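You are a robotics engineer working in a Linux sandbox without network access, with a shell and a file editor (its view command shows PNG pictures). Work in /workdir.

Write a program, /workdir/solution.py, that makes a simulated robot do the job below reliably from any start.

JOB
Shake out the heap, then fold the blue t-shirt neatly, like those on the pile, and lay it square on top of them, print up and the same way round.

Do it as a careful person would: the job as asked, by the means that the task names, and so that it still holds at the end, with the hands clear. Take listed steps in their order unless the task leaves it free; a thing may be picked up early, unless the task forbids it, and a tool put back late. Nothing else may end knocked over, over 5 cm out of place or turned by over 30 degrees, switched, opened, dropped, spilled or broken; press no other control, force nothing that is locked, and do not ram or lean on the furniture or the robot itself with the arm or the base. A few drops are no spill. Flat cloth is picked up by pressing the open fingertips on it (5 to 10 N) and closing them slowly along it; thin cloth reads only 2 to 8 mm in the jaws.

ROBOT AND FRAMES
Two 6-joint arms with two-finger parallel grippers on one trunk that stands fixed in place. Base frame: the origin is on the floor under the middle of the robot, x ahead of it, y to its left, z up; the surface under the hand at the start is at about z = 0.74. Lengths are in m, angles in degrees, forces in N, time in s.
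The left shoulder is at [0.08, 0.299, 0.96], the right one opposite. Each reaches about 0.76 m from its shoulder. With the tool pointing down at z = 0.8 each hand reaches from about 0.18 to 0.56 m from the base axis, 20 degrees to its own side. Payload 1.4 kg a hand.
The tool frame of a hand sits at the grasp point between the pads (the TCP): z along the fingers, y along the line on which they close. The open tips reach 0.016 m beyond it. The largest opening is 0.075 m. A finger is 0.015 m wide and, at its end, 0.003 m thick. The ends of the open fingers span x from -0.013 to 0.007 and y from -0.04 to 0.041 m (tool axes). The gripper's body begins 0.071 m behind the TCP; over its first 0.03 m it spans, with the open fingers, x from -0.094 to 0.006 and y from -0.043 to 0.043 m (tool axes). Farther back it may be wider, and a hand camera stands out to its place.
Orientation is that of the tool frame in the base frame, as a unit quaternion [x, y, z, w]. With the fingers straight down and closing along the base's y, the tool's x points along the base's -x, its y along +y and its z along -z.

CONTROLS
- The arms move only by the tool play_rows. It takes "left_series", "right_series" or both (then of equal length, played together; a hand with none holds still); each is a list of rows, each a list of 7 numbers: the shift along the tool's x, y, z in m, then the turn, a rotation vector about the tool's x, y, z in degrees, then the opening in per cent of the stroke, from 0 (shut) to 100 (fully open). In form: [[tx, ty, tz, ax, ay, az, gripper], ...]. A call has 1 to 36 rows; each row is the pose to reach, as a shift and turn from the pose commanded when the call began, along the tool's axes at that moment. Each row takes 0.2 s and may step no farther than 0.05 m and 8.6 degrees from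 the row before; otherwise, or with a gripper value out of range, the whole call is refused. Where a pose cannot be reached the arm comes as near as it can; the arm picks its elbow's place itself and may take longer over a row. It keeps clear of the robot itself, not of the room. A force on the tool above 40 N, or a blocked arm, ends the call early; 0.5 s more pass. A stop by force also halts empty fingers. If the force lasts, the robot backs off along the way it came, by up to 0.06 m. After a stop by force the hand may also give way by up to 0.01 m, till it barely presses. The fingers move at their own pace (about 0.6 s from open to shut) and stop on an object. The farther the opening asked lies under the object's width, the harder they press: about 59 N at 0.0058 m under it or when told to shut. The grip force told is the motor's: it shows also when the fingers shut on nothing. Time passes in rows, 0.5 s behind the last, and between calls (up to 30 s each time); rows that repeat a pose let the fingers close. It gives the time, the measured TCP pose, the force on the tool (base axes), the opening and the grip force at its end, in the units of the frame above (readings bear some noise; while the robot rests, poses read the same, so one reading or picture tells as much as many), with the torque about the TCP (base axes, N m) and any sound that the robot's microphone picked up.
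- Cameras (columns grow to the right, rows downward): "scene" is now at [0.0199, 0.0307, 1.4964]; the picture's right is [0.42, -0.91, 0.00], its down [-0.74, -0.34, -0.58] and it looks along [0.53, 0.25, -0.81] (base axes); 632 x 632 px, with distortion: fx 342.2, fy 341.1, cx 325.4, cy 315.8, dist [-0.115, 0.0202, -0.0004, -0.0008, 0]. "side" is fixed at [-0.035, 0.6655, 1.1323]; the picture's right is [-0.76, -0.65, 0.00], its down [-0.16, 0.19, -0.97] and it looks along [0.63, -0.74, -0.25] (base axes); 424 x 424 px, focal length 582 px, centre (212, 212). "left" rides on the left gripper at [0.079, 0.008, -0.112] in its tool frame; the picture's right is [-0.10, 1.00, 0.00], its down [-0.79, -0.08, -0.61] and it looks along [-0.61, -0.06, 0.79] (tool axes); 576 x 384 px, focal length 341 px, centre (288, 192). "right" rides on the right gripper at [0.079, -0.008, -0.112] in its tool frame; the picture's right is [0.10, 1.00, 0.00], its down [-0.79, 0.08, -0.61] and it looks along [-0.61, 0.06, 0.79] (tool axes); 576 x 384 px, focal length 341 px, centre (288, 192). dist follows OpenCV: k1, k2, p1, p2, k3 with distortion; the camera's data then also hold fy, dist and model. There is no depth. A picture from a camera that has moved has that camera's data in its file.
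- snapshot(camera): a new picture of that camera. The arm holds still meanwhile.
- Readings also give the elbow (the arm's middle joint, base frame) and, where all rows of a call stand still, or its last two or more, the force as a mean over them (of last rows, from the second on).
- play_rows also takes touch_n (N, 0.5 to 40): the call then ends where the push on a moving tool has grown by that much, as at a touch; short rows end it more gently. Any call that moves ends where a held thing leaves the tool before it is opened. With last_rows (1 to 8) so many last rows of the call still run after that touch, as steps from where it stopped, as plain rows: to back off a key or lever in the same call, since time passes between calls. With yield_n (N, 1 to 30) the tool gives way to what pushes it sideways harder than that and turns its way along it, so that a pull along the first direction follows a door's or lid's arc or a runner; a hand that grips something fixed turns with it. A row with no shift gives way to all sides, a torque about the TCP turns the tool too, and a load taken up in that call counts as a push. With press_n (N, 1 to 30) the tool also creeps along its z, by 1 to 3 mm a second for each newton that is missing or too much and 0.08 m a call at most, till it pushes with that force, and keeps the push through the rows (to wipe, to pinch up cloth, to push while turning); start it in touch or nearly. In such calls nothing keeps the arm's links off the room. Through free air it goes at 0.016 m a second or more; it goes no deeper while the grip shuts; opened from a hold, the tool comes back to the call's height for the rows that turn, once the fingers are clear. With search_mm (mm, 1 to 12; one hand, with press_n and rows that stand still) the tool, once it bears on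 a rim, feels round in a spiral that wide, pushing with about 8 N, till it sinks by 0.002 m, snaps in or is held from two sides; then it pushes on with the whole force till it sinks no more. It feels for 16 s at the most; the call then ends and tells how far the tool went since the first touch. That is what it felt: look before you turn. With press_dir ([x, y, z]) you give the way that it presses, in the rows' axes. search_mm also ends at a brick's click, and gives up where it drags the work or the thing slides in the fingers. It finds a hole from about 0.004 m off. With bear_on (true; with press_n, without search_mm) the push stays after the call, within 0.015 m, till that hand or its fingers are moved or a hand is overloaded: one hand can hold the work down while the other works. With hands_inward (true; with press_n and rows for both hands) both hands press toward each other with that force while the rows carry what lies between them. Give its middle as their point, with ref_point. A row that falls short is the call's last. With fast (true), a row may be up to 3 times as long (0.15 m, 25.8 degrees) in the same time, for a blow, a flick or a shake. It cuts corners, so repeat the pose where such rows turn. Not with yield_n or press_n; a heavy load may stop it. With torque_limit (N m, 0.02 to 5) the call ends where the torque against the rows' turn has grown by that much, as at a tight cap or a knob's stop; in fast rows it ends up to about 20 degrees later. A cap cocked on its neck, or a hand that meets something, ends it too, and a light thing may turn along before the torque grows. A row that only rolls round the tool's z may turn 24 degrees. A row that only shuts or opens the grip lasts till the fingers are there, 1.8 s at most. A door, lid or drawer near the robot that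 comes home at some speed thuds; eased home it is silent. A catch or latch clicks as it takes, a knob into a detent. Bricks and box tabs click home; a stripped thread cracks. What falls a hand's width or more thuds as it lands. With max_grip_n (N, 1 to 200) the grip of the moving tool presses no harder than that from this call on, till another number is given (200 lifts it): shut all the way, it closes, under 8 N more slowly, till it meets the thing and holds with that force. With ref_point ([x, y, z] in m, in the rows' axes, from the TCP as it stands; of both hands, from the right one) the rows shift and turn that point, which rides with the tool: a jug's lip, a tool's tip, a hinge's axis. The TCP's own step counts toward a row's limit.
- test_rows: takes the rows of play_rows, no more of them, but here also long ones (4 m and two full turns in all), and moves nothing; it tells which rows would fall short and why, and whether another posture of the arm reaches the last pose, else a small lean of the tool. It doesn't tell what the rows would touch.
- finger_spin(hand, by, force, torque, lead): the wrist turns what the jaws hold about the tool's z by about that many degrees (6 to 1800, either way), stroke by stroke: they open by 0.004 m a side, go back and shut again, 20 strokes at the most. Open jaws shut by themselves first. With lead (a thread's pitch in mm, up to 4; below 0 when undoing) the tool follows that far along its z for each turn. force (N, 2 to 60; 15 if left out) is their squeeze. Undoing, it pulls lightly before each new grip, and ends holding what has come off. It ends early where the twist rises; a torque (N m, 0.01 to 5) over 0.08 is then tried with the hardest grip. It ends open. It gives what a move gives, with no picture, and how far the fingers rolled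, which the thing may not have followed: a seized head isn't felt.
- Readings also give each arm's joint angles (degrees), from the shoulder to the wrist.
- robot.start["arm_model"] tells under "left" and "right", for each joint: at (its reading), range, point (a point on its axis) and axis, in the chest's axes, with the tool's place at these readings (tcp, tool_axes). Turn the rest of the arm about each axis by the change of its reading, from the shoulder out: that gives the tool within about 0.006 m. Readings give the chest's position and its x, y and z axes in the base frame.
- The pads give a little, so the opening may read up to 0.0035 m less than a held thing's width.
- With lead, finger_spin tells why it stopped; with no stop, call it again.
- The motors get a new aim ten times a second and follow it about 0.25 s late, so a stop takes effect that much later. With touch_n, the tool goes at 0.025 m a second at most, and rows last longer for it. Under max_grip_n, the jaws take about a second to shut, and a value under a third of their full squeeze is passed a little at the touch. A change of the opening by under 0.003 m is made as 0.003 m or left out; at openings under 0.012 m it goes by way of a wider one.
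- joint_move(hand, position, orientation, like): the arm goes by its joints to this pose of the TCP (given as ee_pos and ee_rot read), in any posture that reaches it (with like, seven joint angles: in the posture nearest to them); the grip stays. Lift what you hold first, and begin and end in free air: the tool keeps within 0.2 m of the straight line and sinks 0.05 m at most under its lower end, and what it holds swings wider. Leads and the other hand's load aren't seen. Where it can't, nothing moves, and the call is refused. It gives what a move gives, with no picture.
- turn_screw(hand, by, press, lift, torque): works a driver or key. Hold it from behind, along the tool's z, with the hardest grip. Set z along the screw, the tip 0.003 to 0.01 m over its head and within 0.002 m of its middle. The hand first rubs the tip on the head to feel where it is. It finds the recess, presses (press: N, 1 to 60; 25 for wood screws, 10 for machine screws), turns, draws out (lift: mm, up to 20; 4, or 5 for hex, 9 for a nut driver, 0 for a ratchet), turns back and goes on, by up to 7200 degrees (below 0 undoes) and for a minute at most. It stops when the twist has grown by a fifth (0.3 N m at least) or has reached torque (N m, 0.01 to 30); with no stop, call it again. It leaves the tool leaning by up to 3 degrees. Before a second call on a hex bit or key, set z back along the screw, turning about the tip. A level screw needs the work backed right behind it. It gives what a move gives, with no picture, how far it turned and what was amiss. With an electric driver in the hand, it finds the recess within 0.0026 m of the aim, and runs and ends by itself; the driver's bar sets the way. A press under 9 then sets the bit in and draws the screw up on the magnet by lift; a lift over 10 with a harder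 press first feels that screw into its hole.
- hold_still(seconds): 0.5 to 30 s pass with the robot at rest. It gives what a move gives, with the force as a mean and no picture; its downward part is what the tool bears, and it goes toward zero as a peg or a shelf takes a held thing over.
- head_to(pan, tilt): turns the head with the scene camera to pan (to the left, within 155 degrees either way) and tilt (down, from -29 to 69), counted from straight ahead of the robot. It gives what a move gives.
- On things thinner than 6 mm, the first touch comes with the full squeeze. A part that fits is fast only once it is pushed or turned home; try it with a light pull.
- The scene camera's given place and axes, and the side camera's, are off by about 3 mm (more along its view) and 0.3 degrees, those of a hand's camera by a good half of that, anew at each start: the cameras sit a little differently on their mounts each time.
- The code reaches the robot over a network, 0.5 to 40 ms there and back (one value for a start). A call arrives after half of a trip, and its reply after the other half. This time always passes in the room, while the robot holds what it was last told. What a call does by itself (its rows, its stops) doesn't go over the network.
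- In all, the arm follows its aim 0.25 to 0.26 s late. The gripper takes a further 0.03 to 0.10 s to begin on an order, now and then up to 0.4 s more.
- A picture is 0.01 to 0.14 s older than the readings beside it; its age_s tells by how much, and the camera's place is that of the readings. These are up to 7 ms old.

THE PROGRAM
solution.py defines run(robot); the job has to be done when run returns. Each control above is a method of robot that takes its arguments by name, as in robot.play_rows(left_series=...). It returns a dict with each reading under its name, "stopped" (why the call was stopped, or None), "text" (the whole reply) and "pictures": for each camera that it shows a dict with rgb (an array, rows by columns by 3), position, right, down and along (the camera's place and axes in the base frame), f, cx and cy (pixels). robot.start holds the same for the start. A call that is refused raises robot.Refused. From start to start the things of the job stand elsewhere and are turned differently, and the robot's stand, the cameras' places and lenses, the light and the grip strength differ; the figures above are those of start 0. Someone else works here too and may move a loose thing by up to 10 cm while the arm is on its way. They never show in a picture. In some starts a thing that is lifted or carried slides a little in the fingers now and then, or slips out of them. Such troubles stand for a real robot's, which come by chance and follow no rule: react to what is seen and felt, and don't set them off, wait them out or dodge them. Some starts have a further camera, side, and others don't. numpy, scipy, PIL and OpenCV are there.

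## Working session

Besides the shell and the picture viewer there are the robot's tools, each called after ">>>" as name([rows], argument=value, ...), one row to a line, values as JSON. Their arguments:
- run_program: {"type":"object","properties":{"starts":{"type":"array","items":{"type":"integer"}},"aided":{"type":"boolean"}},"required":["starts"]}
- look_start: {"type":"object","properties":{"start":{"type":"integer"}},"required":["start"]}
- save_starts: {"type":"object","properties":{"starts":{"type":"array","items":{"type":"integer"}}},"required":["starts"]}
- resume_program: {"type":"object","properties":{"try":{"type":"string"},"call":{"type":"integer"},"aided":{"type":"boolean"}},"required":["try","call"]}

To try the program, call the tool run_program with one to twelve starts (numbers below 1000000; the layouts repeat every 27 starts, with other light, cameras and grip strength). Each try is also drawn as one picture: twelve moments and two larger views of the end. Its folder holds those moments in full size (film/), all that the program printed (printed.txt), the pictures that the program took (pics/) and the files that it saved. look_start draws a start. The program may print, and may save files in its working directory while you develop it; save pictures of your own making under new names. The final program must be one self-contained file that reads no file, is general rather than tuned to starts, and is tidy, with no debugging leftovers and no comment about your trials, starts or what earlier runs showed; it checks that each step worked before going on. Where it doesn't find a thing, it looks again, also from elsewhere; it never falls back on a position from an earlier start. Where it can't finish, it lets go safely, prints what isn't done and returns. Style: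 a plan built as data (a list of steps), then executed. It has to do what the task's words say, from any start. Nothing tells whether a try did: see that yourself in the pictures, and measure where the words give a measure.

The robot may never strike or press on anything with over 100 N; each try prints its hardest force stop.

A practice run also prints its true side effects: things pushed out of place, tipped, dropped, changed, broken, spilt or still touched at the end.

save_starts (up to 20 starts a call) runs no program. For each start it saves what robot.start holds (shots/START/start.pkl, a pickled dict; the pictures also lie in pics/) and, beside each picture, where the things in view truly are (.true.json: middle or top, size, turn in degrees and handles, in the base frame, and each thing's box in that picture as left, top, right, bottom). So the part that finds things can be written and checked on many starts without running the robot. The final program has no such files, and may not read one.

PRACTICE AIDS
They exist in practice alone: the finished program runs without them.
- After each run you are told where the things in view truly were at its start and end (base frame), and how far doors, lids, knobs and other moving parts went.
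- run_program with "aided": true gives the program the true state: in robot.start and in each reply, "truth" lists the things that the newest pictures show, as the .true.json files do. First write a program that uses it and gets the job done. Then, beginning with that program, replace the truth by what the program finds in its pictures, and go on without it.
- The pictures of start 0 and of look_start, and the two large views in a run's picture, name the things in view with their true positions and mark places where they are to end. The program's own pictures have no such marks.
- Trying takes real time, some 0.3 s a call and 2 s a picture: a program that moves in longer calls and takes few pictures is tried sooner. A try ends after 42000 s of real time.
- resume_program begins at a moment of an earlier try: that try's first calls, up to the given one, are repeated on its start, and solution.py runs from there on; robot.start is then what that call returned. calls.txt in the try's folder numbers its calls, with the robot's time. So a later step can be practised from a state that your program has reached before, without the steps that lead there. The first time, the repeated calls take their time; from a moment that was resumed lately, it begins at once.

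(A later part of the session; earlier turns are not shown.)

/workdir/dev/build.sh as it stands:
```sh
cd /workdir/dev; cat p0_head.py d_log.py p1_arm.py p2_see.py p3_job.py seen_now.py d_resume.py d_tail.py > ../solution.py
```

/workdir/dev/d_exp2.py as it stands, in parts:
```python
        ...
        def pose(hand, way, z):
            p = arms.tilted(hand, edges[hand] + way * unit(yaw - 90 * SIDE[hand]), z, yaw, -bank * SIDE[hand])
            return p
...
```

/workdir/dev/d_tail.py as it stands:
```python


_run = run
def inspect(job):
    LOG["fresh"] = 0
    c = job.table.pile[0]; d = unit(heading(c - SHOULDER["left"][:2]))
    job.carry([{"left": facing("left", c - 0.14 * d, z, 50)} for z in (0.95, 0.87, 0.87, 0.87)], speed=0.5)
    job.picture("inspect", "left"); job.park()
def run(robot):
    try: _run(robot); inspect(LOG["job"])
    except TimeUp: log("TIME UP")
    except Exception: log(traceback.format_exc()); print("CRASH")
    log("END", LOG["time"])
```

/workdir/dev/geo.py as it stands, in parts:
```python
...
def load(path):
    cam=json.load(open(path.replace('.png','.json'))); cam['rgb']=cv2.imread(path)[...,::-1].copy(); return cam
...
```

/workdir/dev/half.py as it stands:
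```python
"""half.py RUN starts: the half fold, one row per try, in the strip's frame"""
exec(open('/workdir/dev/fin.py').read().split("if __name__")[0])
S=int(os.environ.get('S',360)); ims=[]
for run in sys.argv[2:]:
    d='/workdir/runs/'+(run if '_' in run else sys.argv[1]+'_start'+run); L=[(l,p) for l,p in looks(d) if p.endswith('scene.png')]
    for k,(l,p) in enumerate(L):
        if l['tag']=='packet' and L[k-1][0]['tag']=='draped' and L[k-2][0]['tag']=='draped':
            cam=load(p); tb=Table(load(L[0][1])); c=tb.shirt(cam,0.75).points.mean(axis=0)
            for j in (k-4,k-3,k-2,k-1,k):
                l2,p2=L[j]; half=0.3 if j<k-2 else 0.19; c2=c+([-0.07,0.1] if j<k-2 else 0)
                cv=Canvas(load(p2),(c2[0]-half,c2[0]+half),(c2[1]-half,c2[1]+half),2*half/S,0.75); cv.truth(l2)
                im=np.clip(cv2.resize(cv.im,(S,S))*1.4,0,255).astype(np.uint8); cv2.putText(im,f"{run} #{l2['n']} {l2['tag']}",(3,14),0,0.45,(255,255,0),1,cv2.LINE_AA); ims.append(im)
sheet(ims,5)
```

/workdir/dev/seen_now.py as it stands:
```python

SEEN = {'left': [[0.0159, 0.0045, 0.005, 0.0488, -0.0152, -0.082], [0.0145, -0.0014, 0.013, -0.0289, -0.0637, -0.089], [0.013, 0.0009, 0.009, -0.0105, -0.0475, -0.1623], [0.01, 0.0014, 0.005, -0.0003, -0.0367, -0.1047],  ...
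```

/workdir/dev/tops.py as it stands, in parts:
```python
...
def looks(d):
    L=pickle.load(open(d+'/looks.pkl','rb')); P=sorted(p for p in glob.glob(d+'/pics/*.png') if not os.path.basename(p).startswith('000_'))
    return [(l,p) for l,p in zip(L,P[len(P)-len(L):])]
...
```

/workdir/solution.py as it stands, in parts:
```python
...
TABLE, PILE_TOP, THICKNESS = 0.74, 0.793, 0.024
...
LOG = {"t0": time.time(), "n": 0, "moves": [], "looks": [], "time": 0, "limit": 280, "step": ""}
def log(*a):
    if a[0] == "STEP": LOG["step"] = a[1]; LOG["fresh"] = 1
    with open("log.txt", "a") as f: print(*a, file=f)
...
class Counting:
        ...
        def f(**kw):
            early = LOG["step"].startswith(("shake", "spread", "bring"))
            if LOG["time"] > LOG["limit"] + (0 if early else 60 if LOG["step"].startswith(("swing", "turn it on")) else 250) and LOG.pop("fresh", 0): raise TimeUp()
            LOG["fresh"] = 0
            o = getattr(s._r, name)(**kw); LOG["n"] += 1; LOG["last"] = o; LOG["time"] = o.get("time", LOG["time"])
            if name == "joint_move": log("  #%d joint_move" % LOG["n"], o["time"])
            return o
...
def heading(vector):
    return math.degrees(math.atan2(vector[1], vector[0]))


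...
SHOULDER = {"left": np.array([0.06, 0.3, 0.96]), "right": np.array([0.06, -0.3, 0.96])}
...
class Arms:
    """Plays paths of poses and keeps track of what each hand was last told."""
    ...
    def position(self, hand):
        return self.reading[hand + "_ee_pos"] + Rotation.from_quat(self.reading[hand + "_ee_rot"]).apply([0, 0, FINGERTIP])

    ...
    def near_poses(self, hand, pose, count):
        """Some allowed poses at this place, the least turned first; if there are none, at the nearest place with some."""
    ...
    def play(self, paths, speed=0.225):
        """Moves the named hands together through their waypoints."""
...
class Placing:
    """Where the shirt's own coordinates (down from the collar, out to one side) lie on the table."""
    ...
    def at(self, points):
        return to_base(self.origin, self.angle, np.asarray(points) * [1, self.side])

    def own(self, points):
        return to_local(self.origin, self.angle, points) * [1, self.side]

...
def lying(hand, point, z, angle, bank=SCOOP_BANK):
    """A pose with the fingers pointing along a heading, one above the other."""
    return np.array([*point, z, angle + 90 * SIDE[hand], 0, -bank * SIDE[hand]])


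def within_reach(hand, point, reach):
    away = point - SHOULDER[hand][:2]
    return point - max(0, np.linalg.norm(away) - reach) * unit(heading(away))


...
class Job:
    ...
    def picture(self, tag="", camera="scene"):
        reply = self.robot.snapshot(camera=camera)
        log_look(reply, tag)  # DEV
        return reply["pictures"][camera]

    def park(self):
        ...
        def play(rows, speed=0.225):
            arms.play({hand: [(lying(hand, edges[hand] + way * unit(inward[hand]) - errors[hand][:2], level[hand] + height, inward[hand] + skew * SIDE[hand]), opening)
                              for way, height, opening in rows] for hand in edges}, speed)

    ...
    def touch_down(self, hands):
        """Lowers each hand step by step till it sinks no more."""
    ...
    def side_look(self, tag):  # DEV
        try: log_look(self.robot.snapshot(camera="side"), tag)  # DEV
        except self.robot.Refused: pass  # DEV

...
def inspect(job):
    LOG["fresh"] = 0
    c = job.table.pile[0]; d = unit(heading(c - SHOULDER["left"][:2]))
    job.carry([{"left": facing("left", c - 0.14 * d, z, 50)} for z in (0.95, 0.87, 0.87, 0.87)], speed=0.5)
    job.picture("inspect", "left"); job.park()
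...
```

View /workdir/tmp/a.jpg

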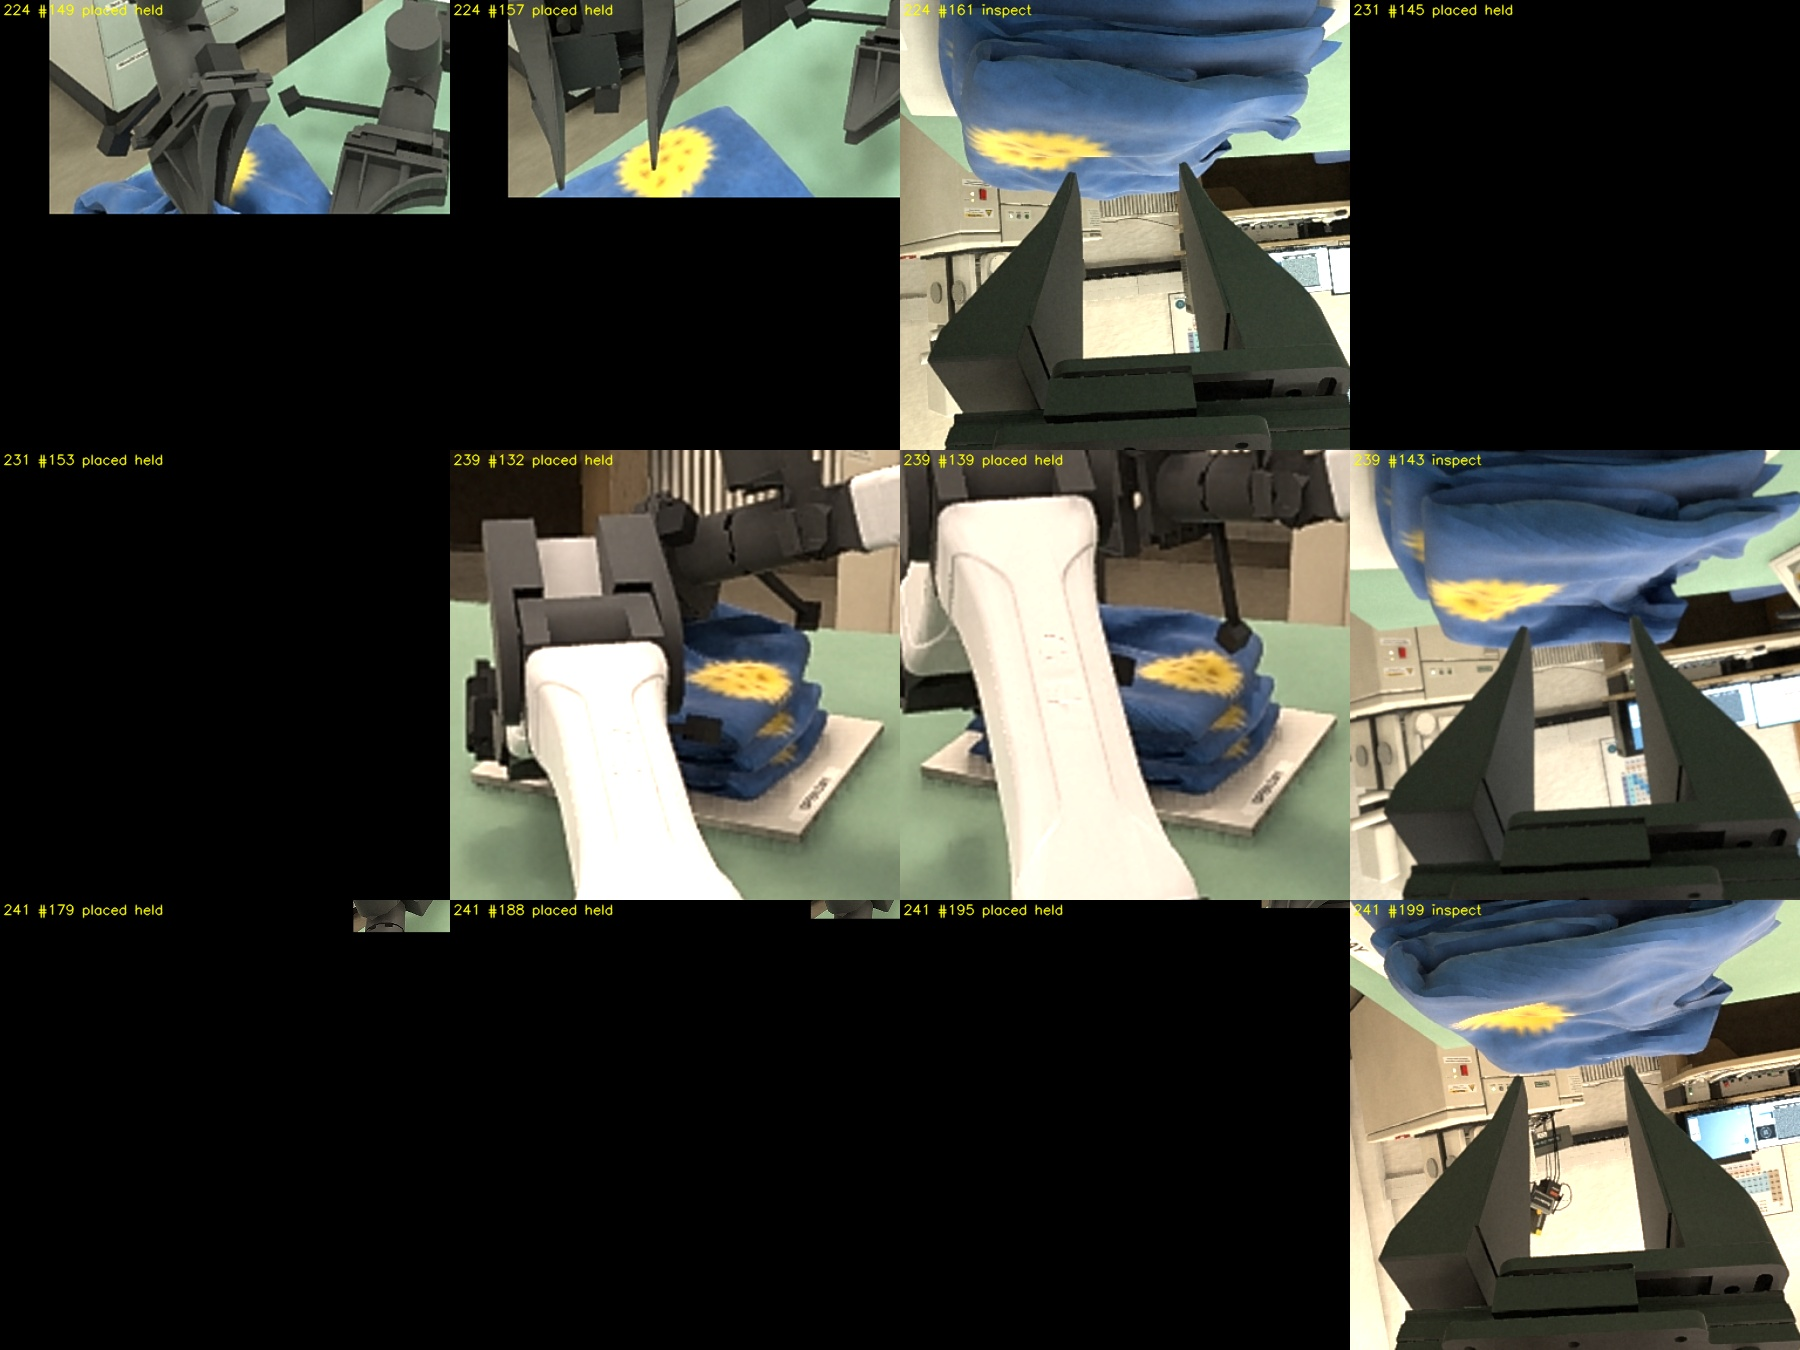

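```bash
cd /workdir && cat dev/seen.py; cat dev/judge.py | head -40; for s in 231 239 241; do grep -E "^  pile|LOOK final" runs/042_start$s/log.txt | cut -c1-100; done; grep -n -i "snapshot" runs/042_start239/calls.txt | tail -3; grep -n -i "snapshot" runs/042_start231/calls.txt | tail -8
```

```text
"""seen.py TRY CALL: records the reading errors sighted up to a call, for resumes"""
import sys,pickle,re,json,os,numpy as np,math
sys.path.insert(0,'/workdir/dev')
from tops import looks as looks_of
from scipy.spatial.transform import Rotation
d='/workdir/runs/'+sys.argv[1]; call=int(sys.argv[2])
looks={l['n']:(l,p) for l,p in looks_of(d)}
moves=pickle.load(open(d+'/moves.pkl','rb')); seen={'left':[],'right':[]}; n=None
for line in open(d+'/log.txt'):
    m=re.match(r'\s*#(\d+) LOOK',line)
    if m: n=int(m[1])
    if n and n>call: break
    if line.startswith('  located'):
        a,b=[np.array(x.split(),float) for x in re.findall(r'\[([^\]]*)\]',line)[:2]]
        hand=looks[n][1].split('_')[-1][:-4]
        tip=np.array([m for m in moves if m['n']<n][-1]['r'][hand+'_ee_pos'])[:2]-[0.06,0.3 if hand=='left' else -0.3]
        seen[hand].append(Rotation.from_euler('z',math.atan2(tip[1],tip[0])).inv().apply([a/1000,np.radians(b)]).ravel().round(4).tolist())
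open('/workdir/dev/seen_now.py','w').write('\nSEEN = '+repr(seen)+'\n'); print({h:np.median(v,axis=0).round(3) if v else None for h,v in seen.items()})
os.system('sh /workdir/dev/build.sh')
"""judge.py RUN: true corners of the shirt in the true pile's frame (mm), and packet sizes"""
import sys,pickle,numpy as np,math
sys.path.insert(0,'/workdir/dev')
from tops import rundirs
np.set_printoptions(linewidth=200)
for pat in sys.argv[1:]:
  for d in rundirs(pat):
    L=pickle.load(open(d+'/looks.pkl','rb')); pile=None; out=[]
    for l in L:
        T=l['truth'] or []
        p=[t for t in T if t['name'].startswith('folded') and t['centre'][2]>0.775]
        if p: pile=p[0]
        s=[t for t in T if t['name']=='blue t-shirt']
        if not s or 'corners' not in s[0] or l['tag'] not in('packet','final','placed held','smoothed'): continue
        s=s[0]; c=np.array(s['corners'])[:,:2]; sides=np.linalg.norm(c-np.roll(c,1,0),axis=1)
        if l['tag']=='packet': line=f"packet sides {(sides*1000).round().astype(int)} high {1000*(s['top_z']-0.74):.0f}"
        else:
            a=math.radians((pile['yaw']+90+90)%180-90); R=np.array([[math.cos(a),-math.sin(a)],[math.sin(a),math.cos(a)]])
            own=lambda q:((np.array(q)[...,:2]-pile['centre'][:2])@R*1000).round().astype(int)
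            line=f"{l['tag']} corners {sorted(own(c).tolist(),key=lambda q:(q[0]>0,q[1]))} neck {own(s['neck'])} hem {own(s['own_corners'][:2]).tolist()} high {1000*(s['top_z']-0.793):.0f} mean {1000*(s['centre'][2]-0.793):.0f}"
        if not out or out[-1]!=line: out.append(line)
    if out: print(d.split('/')[-1]); print('\n'.join('   '+o for o in out))
  pile (array([ 0.738, -0.139]), 58.23532146030642)
  #129 LOOK final {'centre': [0.434, 0.155, 0.754], 'top_z': 0.78, 'own_corners': [[0.534, 0.2, 0.74
  #155 LOOK final {'centre': [0.739, -0.152, 0.809], 'top_z': 0.853, 'own_corners': [[0.752, -0.045,
  pile (array([ 0.729, -0.094]), 36.013081923466885)
  #141 LOOK final {'centre': [0.731, -0.095, 0.809], 'top_z': 0.86, 'own_corners': [[0.796, 0.01, 0.
  pile (array([ 0.706, -0.128]), 52.44306487682559)
  #163 LOOK final {'centre': [0.418, 0.156, 0.754], 'top_z': 0.795, 'own_corners': [[0.541, 0.176, 0
  #197 LOOK final {'centre': [0.712, -0.135, 0.811], 'top_z': 0.851, 'own_corners': [[0.728, -0.057,
139:139 212.4 s snapshot
141:141 215.1 s snapshot
143:143 218.0 s snapshot
144:144 240.8 s snapshot
145:145 240.9 s snapshot
147:147 244.9 s snapshot
152:152 253.8 s snapshot
153:153 253.8 s snapshot
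155:155 256.7 s snapshot
161:161 270.6 s snapshot
169:169 290.8 s snapshot
```

```bash
cd /workdir && cat > dev/exp_smooth.py <<'E'


PILES = {256: (np.array([0.738, -0.139]), 58.2), 215: (np.array([0.729, -0.094]), 36.0), 323: (np.array([0.706, -0.128]), 52.4)}
def run(robot):
    robot = Counting(robot); job = Job(robot); arms = job.arms
    LOG["limit"] = 9999
    pile = PILES[min(PILES, key=lambda t: abs(t - robot.start["time"]))]
    arms.pile = pile; frame = Placing(*pile)
    job.table = type("T", (), {"pile": pile})
    def over(along, out, height):
        point = within_reach("right", frame.at((along, out)), 0.755)
        return lying("right", point, PILE_TOP + height, heading(point - SHOULDER["right"][:2]))
    try:
        job.park()
        arms.play({"right": [(over(0.06, -0.06, 0.12), 0)]}, speed=0.5)
        for along in (0.06, -0.03):
            arms.play({"right": [(over(along, -0.065, h), 0) for h in (0.1, 0.06, 0.03, 0.005)]}, speed=0.15)
            job.touch_down(["right"])
            job.picture("smoothed"); job.side_look("smoothed")
            arms.play({"right": [(over(along, -0.065, 0.11), 0)]})
        job.park(); job.picture("final"); job.side_look("final")
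        arms.play({"right": [(over(0.06, 0.0, 0.12), 0)]}, speed=0.5)
        for along in (0.06, -0.02):
            arms.play({"right": [(over(along, 0.0, h), 0) for h in (0.1, 0.06, 0.025)]}, speed=0.15)
            height = 0.027 + arms.pose["right"][2] - arms.position("right")[2]
            arms.play({"right": [(over(along, out, height), 0) for out in (-0.03, -0.06, -0.09, -0.12)]}, speed=0.1)
            job.picture("smoothed")
            arms.play({"right": [(over(along, -0.13, 0.11), 0)]})
        job.park(); job.picture("final"); job.side_look("final")
        inspect(job)
    except Exception: log(traceback.format_exc()); print("CRASH")
E
sh dev/build.sh; cat dev/exp_smooth.py >> solution.py; python3 -c "
import solution as s, numpy as np
class R: start={'left_ee_pos':np.array([.3,.3,1]),'right_ee_pos':np.array([.3,-.3,1]),'left_ee_rot':[0,1,0,0],'right_ee_rot':[0,1,0,0],'left_gripper_width':.07,'right_gripper_width':.07}
a=s.Arms(R)
for pile in s.PILES.values():
    a.pile=pile; f=s.Placing(*pile)
    for al,out,h in ((0.06,-0.065,0.1),(0.06,-0.065,0.02),(0.06,-0.065,-0.01),(-0.03,-0.065,0.0),(0.06,0,0.02),(0.06,-0.12,0.02)):
        p=s.within_reach('right',f.at((al,out)),0.755); q=s.lying('right',p,s.PILE_TOP+h,s.heading(p-s.SHOULDER['right'][:2]))
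        r=a.near_poses('right',q,1)[0]; print(f.own(p),r-q)
"; rm -f log.txt
```

```text
[ 0.039 -0.044] [ 0.  0.  0. -6.  0.  0.]
[ 0.039 -0.044] [ 0.  0.  0. -6.  0.  0.]
[ 0.039 -0.044] [0. 0. 0. 0. 6. 0.]
[-0.03  -0.065] [ 0.  0.  0.  0.  0. -6.]
[0.06 0.  ] [0. 0. 0. 0. 0. 0.]
[ 0.013 -0.068] [ 0.  0.  0. -6.  0.  0.]
[ 0.038 -0.056] [ 0.  0.  0. -6.  0.  0.]
[ 0.038 -0.056] [ 0.  0.  0. -6.  0.  0.]
[ 0.038 -0.056] [0. 0. 0. 0. 6. 0.]
[-0.03  -0.065] [0. 0. 0. 0. 0. 0.]
[0.058 0.001] [ 0.  0.  0. -6.  0.  0.]
[ 0.018 -0.1  ] [ 0.  0.  0. -6.  0.  0.]
[ 0.059 -0.064] [ 0.  0.  0. -6.  0.  0.]
[ 0.059 -0.064] [ 0.  0.  0. -6.  0.  0.]
[ 0.059 -0.064] [0. 0. 0. 0. 6. 0.]
[-0.03  -0.065] [ 0.  0.  0.  0.  0. -6.]
[0.06 0.  ] [0. 0. 0. 0. 0. 0.]
[ 0.033 -0.096] [ 0.  0.  0. -6.  0.  0.]
```

>>> resume_program(try="042_start231", call=155, aided=true)

```text
start 231: the program ran to its end; ended at 291 s after 32 calls; force stops 0; side effects: none; picture: runs/043_start231/film.png
truly, at the start (base frame, m): blue t-shirt middle [0.383, 0.284, 0.777], its own corners (two of the hem, then the upper outer ends) [[0.423, 0.341, 0.742], [0.412, 0.288, 0.742], [0.312, 0.199, 0.741], [0.348, 0.339, 0.745]], the middle of its top edge [0.355, 0.265, 0.797], 17% lying open
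truly, at the end (base frame, m): blue t-shirt middle [0.743, -0.156, 0.807], its own corners (two of the hem, then the upper outer ends) [[0.754, -0.047, 0.802], [0.807, -0.114, 0.801], [0.778, -0.217, 0.813], [0.763, -0.164, 0.799]], the middle of its top edge [0.796, -0.045, 0.794], 27% lying open
```

>>> resume_program(try="042_start239", call=141, aided=true)

```text
start 239: the program ran to its end; ended at 249 s after 32 calls; force stops 0; side effects: none; picture: runs/044_start239/film.png
truly, at the start (base frame, m): blue t-shirt middle [0.383, 0.284, 0.777], its own corners (two of the hem, then the upper outer ends) [[0.423, 0.341, 0.742], [0.412, 0.288, 0.742], [0.312, 0.199, 0.741], [0.348, 0.339, 0.745]], the middle of its top edge [0.355, 0.265, 0.797], 17% lying open; shirt board middle [0.714, -0.097, 0.746], turned -54.0 degrees; folded blue t-shirt middle [0.715, -0.09, 0.762], turned -56.0 degrees; folded blue t-shirt middle [0.723, -0.091, 0.783], turned -53.0 degrees
truly, at the end (base frame, m): blue t-shirt middle [0.737, -0.102, 0.806], its own corners (two of the hem, then the upper outer ends) [[0.802, 0.007, 0.805], [0.845, -0.033, 0.796], [0.71, -0.098, 0.798], [0.745, -0.125, 0.804]], the middle of its top edge [0.828, -0.053, 0.805], 26% lying open
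```

```bash
cd /workdir; python3 dev/judge.py 043 044; cut -c1-130 runs/043_start231/log.txt; S=360 C=5 python3 dev/all.py 043 "final,final:side,smoothed:side,inspect:hand" 043_start231 044_start239
```

```text
043_start231
   smoothed corners [[-100, -111], [-101, 94], [107, -94], [108, 96]] neck [118   6] hem [[96, 36], [65, -46]] high 51 mean 14
   smoothed corners [[-102, -112], [-101, 94], [107, -94], [108, 96]] neck [119   6] hem [[97, 35], [65, -46]] high 49 mean 14
   final corners [[-102, -112], [-101, 94], [107, -94], [108, 96]] neck [120   7] hem [[97, 35], [65, -46]] high 46 mean 14
   smoothed corners [[-105, -112], [-101, 94], [117, -86], [109, 91]] neck [118  -2] hem [[94, 32], [64, -47]] high 42 mean 14
   smoothed corners [[-100, -119], [-101, 92], [116, -92], [108, 90]] neck [119  -3] hem [[94, 32], [65, -47]] high 34 mean 14
   final corners [[-100, -119], [-102, 93], [116, -92], [109, 90]] neck [118  -2] hem [[95, 32], [65, -47]] high 34 mean 14
044_start239
   smoothed corners [[-86, -111], [-96, 91], [138, -84], [110, 101]] neck [109 -10] hem [[122, 37], [130, -23]] high 55 mean 12
   smoothed corners [[-87, -111], [-96, 91], [138, -83], [111, 102]] neck [108  -9] hem [[122, 37], [130, -23]] high 57 mean 13
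   final corners [[-88, -110], [-96, 91], [138, -83], [111, 102]] neck [109 -10] hem [[122, 38], [130, -23]] high 55 mean 13
   smoothed corners [[-93, -114], [-86, 86], [139, -87], [114, 96]] neck [106 -34] hem [[122, 31], [132, -27]] high 51 mean 13
   smoothed corners [[-93, -114], [-89, 88], [139, -87], [113, 97]] neck [107 -33] hem [[122, 31], [132, -27]] high 48 mean 13
   final corners [[-93, -114], [-90, 89], [139, -87], [113, 97]] neck [107 -33] hem [[122, 31], [132, -27]] high 48 mean 13
  #1 joint_move 257.4
  #2 joint_move 258.2
  #3 t=260.4 real=1452 rows=8
      r [ 0.795 -0.126  0.913] y-77 t0 b68 err=[-9  1 -4] F=[-6  1  0] w=0.0
  #4 t=262.3 real=1460 rows=7
      r [ 0.795 -0.129  0.798] y-77 t6 b62 err=[ 2 -4 18] F=[-12  -4   5] w=0.0
  #5 t=263.1 real=1469 rows=1
      r [ 0.795 -0.129  0.791] y-77 t6 b62 err=[ 4 -3 24] F=[-16  -4   5] w=0.0
  #6 LOOK smoothed {'centre': [0.74, -0.152, 0.807], 'top_z': 0.844, 'own_corners': [[0.752, -0.044, 0.803], [0.806, -0.113, 0.8],
  #7 LOOK smoothed {'centre': [0.74, -0.152, 0.807], 'top_z': 0.844, 'own_corners': [[0.752, -0.044, 0.803], [0.806, -0.113, 0.8],
  #8 t=264.3 real=1484 rows=3
      r [ 0.795 -0.129  0.903] y-83 t0 b62 err=[  4  -4 -17] F=[-2 -1 -3] w=0.0
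  #9 t=266.4 real=1493 rows=7
      r [ 0.777 -0.199  0.798] y-82 t0 b56 err=[ 7 -3 22] F=[-12   0   2] w=0.0
  #10 t=267.1 real=1501 rows=1
      r [ 0.777 -0.199  0.791] y-82 t0 b56 err=[ 6 -3 24] F=[-15  -2   4] w=0.0
  #11 t=267.9 real=1509 rows=1
      r [ 0.777 -0.199  0.784] y-82 t0 b56 err=[ 8 -3 29] F=[-15  -2   5] w=0.0
  #12 LOOK smoothed {'centre': [0.741, -0.152, 0.807], 'top_z': 0.842, 'own_corners': [[0.753, -0.044, 0.803], [0.806, -0.113, 0.8
  #13 LOOK smoothed {'centre': [0.741, -0.152, 0.807], 'top_z': 0.842, 'own_corners': [[0.753, -0.044, 0.803], [0.806, -0.113, 0.8
  #14 t=269.1 real=1524 rows=3
      r [ 0.777 -0.199  0.903] y-82 t0 b62 err=[ 4 -4 -3] F=[10  1 -1] w=0.0
  #15 t=271.2 real=1527 rows=8
      r [ 0.17  -0.55   0.965] y-60 t5 b0 err=[14 -1 -9] F=[-2  1 -4] w=38.2
  #16 LOOK final {'centre': [0.741, -0.152, 0.807], 'top_z': 0.839, 'own_corners': [[0.753, -0.044, 0.803], [0.806, -0.113, 0.801]
  #17 LOOK final {'centre': [0.741, -0.152, 0.807], 'top_z': 0.839, 'own_corners': [[0.753, -0.044, 0.803], [0.806, -0.113, 0.801]
  #18 t=273.5 real=1530 rows=8
      r [ 0.77  -0.088  0.913] y-73 t0 b62 err=[-9  4  0] F=[-6 -1 -1] w=0.0
  #19 t=275.1 real=1531 rows=5
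      r [ 0.77  -0.088  0.818] y-73 t0 b62 err=[-1  5 11] F=[-3  0  2] w=0.0
  #20 t=276.8 real=1547 rows=6
      r [ 0.803 -0.164  0.809] y-86 t0 b62 err=[ 2  6 16] F=[0 0 1] w=0.0
  #21 LOOK smoothed {'centre': [0.742, -0.155, 0.807], 'top_z': 0.835, 'own_corners': [[0.754, -0.048, 0.801], [0.806, -0.114, 0.8
  #22 t=278.0 real=1560 rows=3
      r [ 0.804 -0.17   0.903] y-86 t0 b62 err=[  0   4 -19] F=[-2  0 -2] w=0.0
  #23 t=280.0 real=1564 rows=7
      r [ 0.727 -0.156  0.818] y-78 t0 b62 err=[ 2  2 11] F=[2 0 2] w=0.0
  #24 t=281.9 real=1580 rows=7
      r [ 0.811 -0.221  0.809] y-90 t0 b62 err=[ 0 10 17] F=[-16   0   3] w=0.0
  #25 LOOK smoothed {'centre': [0.744, -0.156, 0.807], 'top_z': 0.827, 'own_corners': [[0.754, -0.048, 0.802], [0.807, -0.114, 0.8
  #26 t=283.3 real=1594 rows=3
      r [ 0.811 -0.227  0.903] y-90 t0 b62 err=[  2   7 -16] F=[ 0  0 -3] w=0.0
  #27 t=285.6 real=1597 rows=8
      r [ 0.17  -0.55   0.965] y-60 t5 b0 err=[11 -4 -4] F=[-2 -4  0] w=37.4
  #28 LOOK final {'centre': [0.743, -0.156, 0.807], 'top_z': 0.827, 'own_corners': [[0.754, -0.047, 0.802], [0.807, -0.114, 0.801]
  #29 LOOK final {'centre': [0.743, -0.156, 0.807], 'top_z': 0.827, 'own_corners': [[0.754, -0.047, 0.802], [0.807, -0.114, 0.801]
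  #30 t=288.5 real=1600 rows=11
      l [ 0.62  -0.063  0.87 ] y-33 t50 b0 err=[-3  3  6] F=[-5  3  1] w=74.9
  #31 LOOK inspect {'centre': [0.743, -0.156, 0.807], 'top_z': 0.827, 'own_corners': [[0.754, -0.047, 0.802], [0.807, -0.114, 0.80
  #32 t=290.6 real=1602 rows=8
      l [0.17  0.55  0.965] y60 t5 b0 err=[ 8 11  2] F=[-2  0 -2] w=37.1
```

View /workdir/tmp/a.jpg

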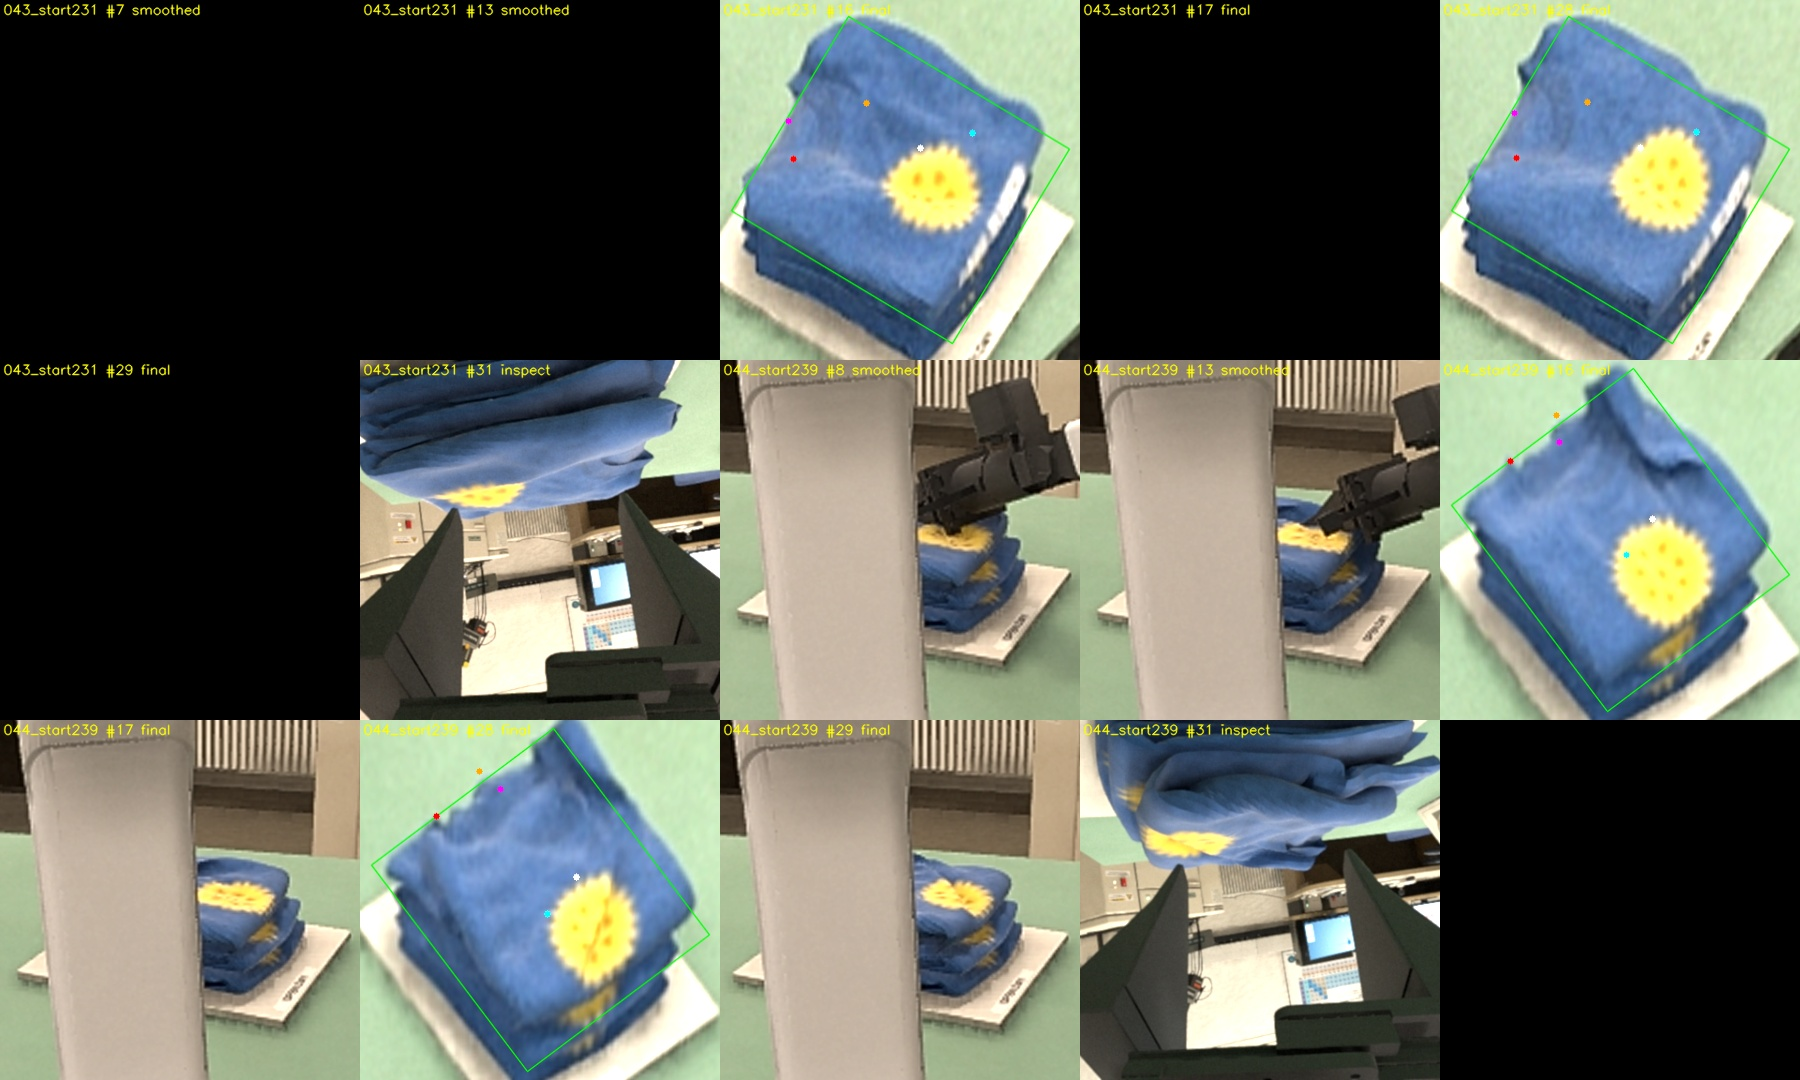

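```bash
cd /workdir && grep -A1 -E "#(19|20|23|24) t" runs/044_start239/log.txt | cut -c1-130; python3 - <<'E'
s=open('/workdir/dev/exp_smooth.py').read()
a=s.index('        arms.play({"right": [(over(0.06, -0.06, 0.12)'); b=s.index('        inspect(job)')
s=s[:a]+'''        for want in (0.045, 0.034):
            arms.play({"right": [(over(0.075, 0.0, 0.12), 0)]}, speed=0.5)
            for along in (0.075, 0.0):
                arms.play({"right": [(over(along, 0.01, h), 0) for h in (0.1, 0.06, want - 0.006)]}, speed=0.15)
                height = want + arms.pose["right"][2] - arms.position("right")[2]
                arms.play({"right": [(over(along, out, height), 0) for out in (-0.03, -0.06, -0.09, -0.12)]}, speed=0.1)
                job.picture("smoothed"); job.side_look("smoothed")
                arms.play({"right": [(over(along, -0.13, 0.11), 0)]})
            job.park(); job.picture("final")
'''+s[b:]
open('/workdir/dev/exp_smooth.py','w').write(s)
E
sh dev/build.sh; cat dev/exp_smooth.py >> solution.py; python3 dev/seen.py 042_start239 141;python3 dev/seen.py 042_start231 155; cat dev/exp_smooth.py >> solution.py
```

```text
  #19 t=233.4 real=1216 rows=6
      r [ 0.776 -0.059  0.818] y-77 t0 b62 err=[ 1 -3 16] F=[ 2 -1  2] w=0.0
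  #20 t=235.6 real=1231 rows=8
      r [ 0.803 -0.164  0.804] y-80 t6 b62 err=[ 0 10 15] F=[-16  -1   4] w=0.0
--
  #23 t=238.9 real=1246 rows=8
      r [ 0.713 -0.106  0.818] y-73 t0 b62 err=[ 2 -3 11] F=[2 1 2] w=0.0
  #24 t=241.0 real=1262 rows=8
      r [ 0.783 -0.203  0.809] y-82 t0 b62 err=[ 2  3 17] F=[-14  -2   4] w=0.0
{'left': array([ 0.001,  0.002, -0.002,  0.025, -0.004, -0.072]), 'right': array([ 0.003, -0.004, -0.004,  0.002,  0.003,  0.004])}
{'left': array([ 0.004,  0.012, -0.005,  0.034,  0.002, -0.056]), 'right': array([ 0.003, -0.003, -0.008,  0.013,  0.026, -0.002])}
```

>>> resume_program(try="042_start239", call=141, aided=true)

```text
start 239: the program ran to its end; ended at 250 s after 31 calls; force stops 0; side effects: none; picture: runs/045_start239/film.png
truly, at the start (base frame, m): blue t-shirt middle [0.383, 0.284, 0.777], its own corners (two of the hem, then the upper outer ends) [[0.423, 0.341, 0.742], [0.412, 0.288, 0.742], [0.312, 0.199, 0.741], [0.348, 0.339, 0.745]], the middle of its top edge [0.355, 0.265, 0.797], 17% lying open; shirt board middle [0.714, -0.097, 0.746], turned -54.0 degrees; folded blue t-shirt middle [0.715, -0.09, 0.762], turned -56.0 degrees; folded blue t-shirt middle [0.723, -0.091, 0.783], turned -53.0 degrees
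truly, at the end (base frame, m): blue t-shirt middle [0.732, -0.096, 0.807], its own corners (two of the hem, then the upper outer ends) [[0.796, 0.01, 0.805], [0.836, -0.033, 0.802], [0.708, -0.097, 0.798], [0.742, -0.121, 0.804]], the middle of its top edge [0.813, -0.037, 0.799], 26% lying open
```

>>> resume_program(try="042_start231", call=155, aided=true)

```text
start 231: the program ran to its end; ended at 291 s after 31 calls; force stops 0; side effects: none; picture: runs/046_start231/film.png
truly, at the start (base frame, m): blue t-shirt middle [0.383, 0.284, 0.777], its own corners (two of the hem, then the upper outer ends) [[0.423, 0.341, 0.742], [0.412, 0.288, 0.742], [0.312, 0.199, 0.741], [0.348, 0.339, 0.745]], the middle of its top edge [0.355, 0.265, 0.797], 17% lying open
truly, at the end (base frame, m): blue t-shirt middle [0.741, -0.156, 0.807], its own corners (two of the hem, then the upper outer ends) [[0.754, -0.047, 0.802], [0.805, -0.115, 0.801], [0.777, -0.219, 0.815], [0.762, -0.165, 0.799]], the middle of its top edge [0.796, -0.046, 0.795], 27% lying open
```

```bash
cd /workdir; python3 dev/judge.py 045 046; grep -E "^      r" runs/045_start239/log.txt | cut -c1-100 | grep -E " 0\.8[0-4]"; grep -E "^      r" runs/046_start231/log.txt | cut -c1-100 | grep -E " 0\.8[0-4]"; S=360 C=4 python3 dev/all.py 043 "final,inspect:hand" 045_start239 046_start231
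```

```text
045_start239
   smoothed corners [[-91, -111], [-97, 93], [137, -82], [110, 101]] neck [104 -11] hem [[119, 37], [124, -21]] high 47 mean 15
   smoothed corners [[-91, -111], [-97, 92], [137, -82], [110, 101]] neck [104 -11] hem [[119, 37], [124, -21]] high 46 mean 15
   final corners [[-91, -111], [-97, 92], [137, -82], [110, 101]] neck [104 -11] hem [[119, 37], [124, -21]] high 46 mean 15
   smoothed corners [[-91, -111], [-97, 92], [137, -82], [110, 101]] neck [104 -11] hem [[119, 37], [125, -22]] high 42 mean 14
   smoothed corners [[-92, -110], [-97, 92], [137, -82], [110, 101]] neck [104 -11] hem [[119, 37], [125, -22]] high 41 mean 14
   final corners [[-92, -110], [-97, 92], [137, -82], [110, 101]] neck [104 -11] hem [[119, 37], [125, -22]] high 41 mean 14
046_start231
   smoothed corners [[-104, -112], [-101, 94], [106, -94], [108, 93]] neck [117   1] hem [[94, 33], [63, -46]] high 51 mean 15
   smoothed corners [[-104, -112], [-101, 94], [119, -84], [108, 94]] neck [119   2] hem [[96, 34], [63, -46]] high 41 mean 15
   final corners [[-105, -111], [-101, 94], [119, -82], [108, 94]] neck [119   2] hem [[96, 34], [63, -46]] high 41 mean 15
   smoothed corners [[-107, -112], [-101, 94], [115, -89], [109, 89]] neck [117  -4] hem [[94, 32], [63, -46]] high 39 mean 15
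   smoothed corners [[-107, -112], [-101, 94], [115, -88], [109, 91]] neck [117  -3] hem [[95, 32], [63, -46]] high 36 mean 14
   smoothed corners [[-107, -112], [-101, 94], [115, -89], [109, 91]] neck [117  -3] hem [[95, 32], [63, -46]] high 36 mean 14
   final corners [[-107, -112], [-102, 94], [114, -89], [109, 91]] neck [117  -3] hem [[95, 32], [63, -46]] high 36 mean 14
      r [ 0.771 -0.046  0.832] y-76 t0 b62 err=[-5 -1  3] F=[-7 -2  2] w=0.0
      r [ 0.802 -0.158  0.835] y-85 t0 b62 err=[-2  7  8] F=[-16  -2   3] w=0.0
      r [ 0.803 -0.166  0.903] y-86 t0 b62 err=[ -3   6 -33] F=[-2  1 -4] w=0.0
      r [ 0.723 -0.086  0.832] y-72 t0 b62 err=[ 4 -3 17] F=[2 0 2] w=0.0
      r [ 0.8   -0.191  0.821] y-82 t0 b62 err=[ 3  6 19] F=[-15   0   3] w=0.0
      r [ 0.805 -0.199  0.903] y-88 t0 b62 err=[ -2   2 -35] F=[-2  0 -4] w=0.0
      r [ 0.771 -0.046  0.821] y-76 t0 b62 err=[ 0 -2 13] F=[-3 -1  3] w=0.0
      r [ 0.802 -0.158  0.814] y-85 t0 b62 err=[-1  6 14] F=[-10  -2   3] w=0.0
      r [ 0.803 -0.166  0.903] y-86 t0 b62 err=[ -4   9 -22] F=[-3  0 -2] w=0.0
      r [ 0.723 -0.086  0.821] y-72 t0 b62 err=[ 1 -4  7] F=[0 0 1] w=0.0
      r [ 0.8   -0.191  0.82 ] y-82 t0 b62 err=[ 2  4 19] F=[-15  -1   3] w=0.0
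      r [ 0.805 -0.199  0.903] y-88 t0 b62 err=[  0   0 -30] F=[-2 -2 -3] w=0.0
      r [ 0.769 -0.07   0.832] y-72 t0 b62 err=[ 2  1 15] F=[-1  0  3] w=0.0
      r [ 0.801 -0.154  0.823] y-85 t0 b62 err=[-3  5  5] F=[-12  -2   2] w=0.0
      r [ 0.802 -0.16   0.903] y-85 t0 b62 err=[ -3   7 -30] F=[-2  0 -3] w=0.0
      r [ 0.73  -0.134  0.832] y-76 t0 b62 err=[ 4 -6 15] F=[2 0 2] w=0.0
      r [ 0.809 -0.206  0.823] y-89 t0 b62 err=[ 1 10 15] F=[-17  -2   3] w=0.0
      r [ 0.81  -0.212  0.903] y-89 t0 b62 err=[ -3   8 -30] F=[-2  0 -3] w=0.0
      r [ 0.769 -0.07   0.821] y-72 t0 b62 err=[ 0  2 15] F=[3 1 2] w=0.0
      r [ 0.801 -0.154  0.812] y-85 t0 b62 err=[ 2  5 14] F=[-13  -2   2] w=0.0
      r [ 0.802 -0.16   0.903] y-85 t0 b62 err=[ -2   5 -27] F=[-2  0 -2] w=0.0
      r [ 0.73  -0.134  0.821] y-76 t0 b62 err=[ 3 -6 11] F=[2 1 2] w=0.0
      r [ 0.809 -0.206  0.816] y-89 t0 b62 err=[ 1  4 14] F=[-15  -1   3] w=0.0
      r [ 0.81  -0.212  0.903] y-89 t0 b62 err=[  1   5 -11] F=[ 0  1 -2] w=0.0
```

View /workdir/tmp/a.jpg

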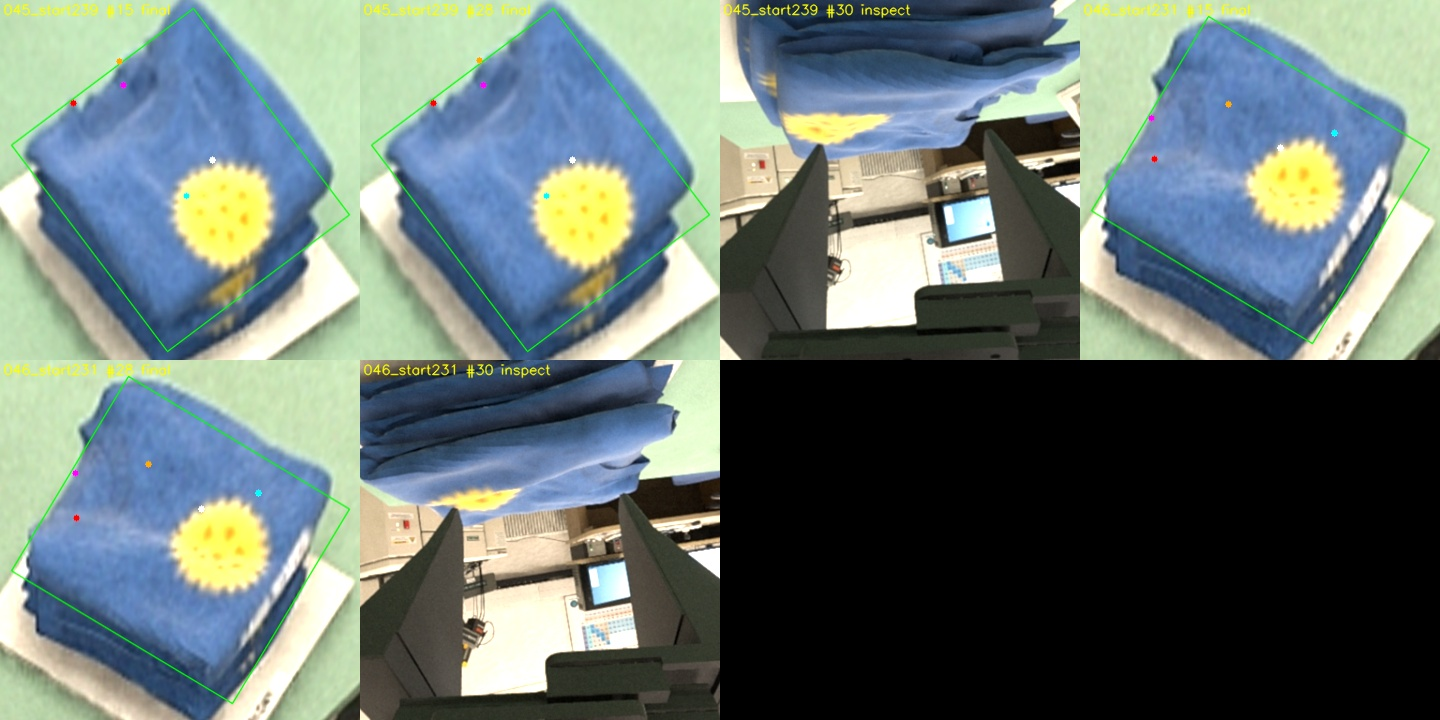

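```bash
cd /workdir && python3 - <<'E'
import pickle
L=pickle.load(open('runs/042_start238/looks.pkl','rb'))
for t in L[-2]['truth']: print(t)
E
grep -h -E "^  (packet|strip|hem) " runs/042_start226/log.txt | uniq; for r in 040 042; do for d in runs/${r}_start*; do echo $d $(grep -h -E "^  strip " $d/log.txt | tail -1 | grep -o "\[0\.4[0-9 ]* 0\.[12][0-9 ]*\] fill") $(grep -h -E "^  packet " $d/log.txt | uniq | grep -o "\[0\.2[0-9 ]* 0\.[12][0-9 ]*\] fill" | tr -d 'fil'); done; done
```

```text
{'name': 'blue t-shirt', 'centre': [0.438, -0.308, 0.807], 'corners': [[0.342, -0.419, 0.809], [0.549, -0.4, 0.796], [0.542, -0.193, 0.79], [0.332, -0.206, 0.813]], 'top_z': 0.834, 'own_corners': [[0.557, -0.248, 0.795], [0.539, -0.348, 0.803], [0.392, -0.393, 0.812], [0.428, -0.331, 0.811]], 'lies_open': 0.28, 'neck': [0.56, -0.294, 0.801]}
{'name': 'folded blue t-shirt', 'centre': [0.444, -0.305, 0.783], 'size': [0.215, 0.244, 0.021], 'yaw': -90.0, 'tilt': 0, 'foot_top_z': [0.773, 0.793]}
{'name': 'folded blue t-shirt', 'centre': [0.438, -0.299, 0.762], 'size': [0.215, 0.244, 0.021], 'yaw': -93.0, 'tilt': 0, 'foot_top_z': [0.752, 0.773]}
{'name': 'shirt board', 'centre': [0.433, -0.305, 0.746], 'size': [0.25, 0.3, 0.012], 'yaw': -92.0, 'tilt': 0, 'foot_top_z': [0.74, 0.752]}
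  strip [0.419 0.333] -77.5 [0.474 0.342] fill 0.86 False
  strip [0.421 0.317] -76.5 [0.472 0.214] fill 0.95 [ 0.008 -0.006]
  strip [0.38  0.304] -70.5 [0.469 0.219] fill 0.93 [ 0.008 -0.01 ]
  hem [ 0.566 -0.08 ] -64.175 [array([-0.444,  0.078]), array([-0.446, -0.091])] [array([0.024, 0.085]), array([ 0.023, -0.085])]
  packet [0.539 0.007] -75.93710863768767 [0.224 0.216] fill 0.95 out 0.004 [-0.043  0.01 ]
  packet [0.453 0.104] -10.705279172793865 [0.219 0.217] fill 0.93 out 0.008 [-0.043  0.014]
  strip [0.474 0.211] -101.0 [0.217 0.219] fill 0.93 False
runs/040_start189 [0.479 0.232] fill
runs/040_start190 [0.473 0.232] fill
runs/040_start192 [0.472 0.218] fill [0.244 0.216] [0.241 0.213]
runs/040_start193
runs/040_start194 [0.477 0.212] fill [0.228 0.215] [0.226 0.212] [0.227 0.212]
runs/040_start197 [0.489 0.21 ] fill [0.238 0.215] [0.234 0.211] [0.238 0.214] [0.239 0.215]
runs/040_start198 [0.478 0.271] fill
runs/040_start199
runs/040_start200 [0.476 0.213] fill [0.237 0.209] [0.232 0.207]
runs/040_start204 [0.484 0.224] fill [0.245 0.228] [0.241 0.228] [0.239 0.223]
runs/040_start210 [0.476 0.206] fill [0.232 0.22 ] [0.227 0.219] [0.227 0.217] [0.225 0.215]
runs/040_start214 [0.486 0.217] fill [0.239 0.221] [0.237 0.216] [0.237 0.216] [0.232 0.218]
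runs/042_start215 [0.481 0.205] fill [0.238 0.214] [0.232 0.211]
runs/042_start217
runs/042_start220 [0.472 0.207] fill [0.228 0.208] [0.229 0.207]
runs/042_start224 [0.484 0.208] fill [0.236 0.216] [0.234 0.212] [0.229 0.209]
runs/042_start226 [0.224 0.216] [0.219 0.217]
runs/042_start229
runs/042_start231 [0.479 0.209] fill [0.238 0.211] [0.234 0.208] [0.228 0.209]
runs/042_start235
runs/042_start238 [0.481 0.207] fill [0.239 0.21 ] [0.233 0.209]
runs/042_start239 [0.48 0.207] fill [0.231 0.199] [0.227 0.203]
runs/042_start240
runs/042_start241 [0.477 0.212] fill [0.233 0.217] [0.23 0.215] [0.227 0.218]
```

```bash
cd /workdir && python3 dev/half.py 042 226 220 238 239
```

```text
(no output)
```

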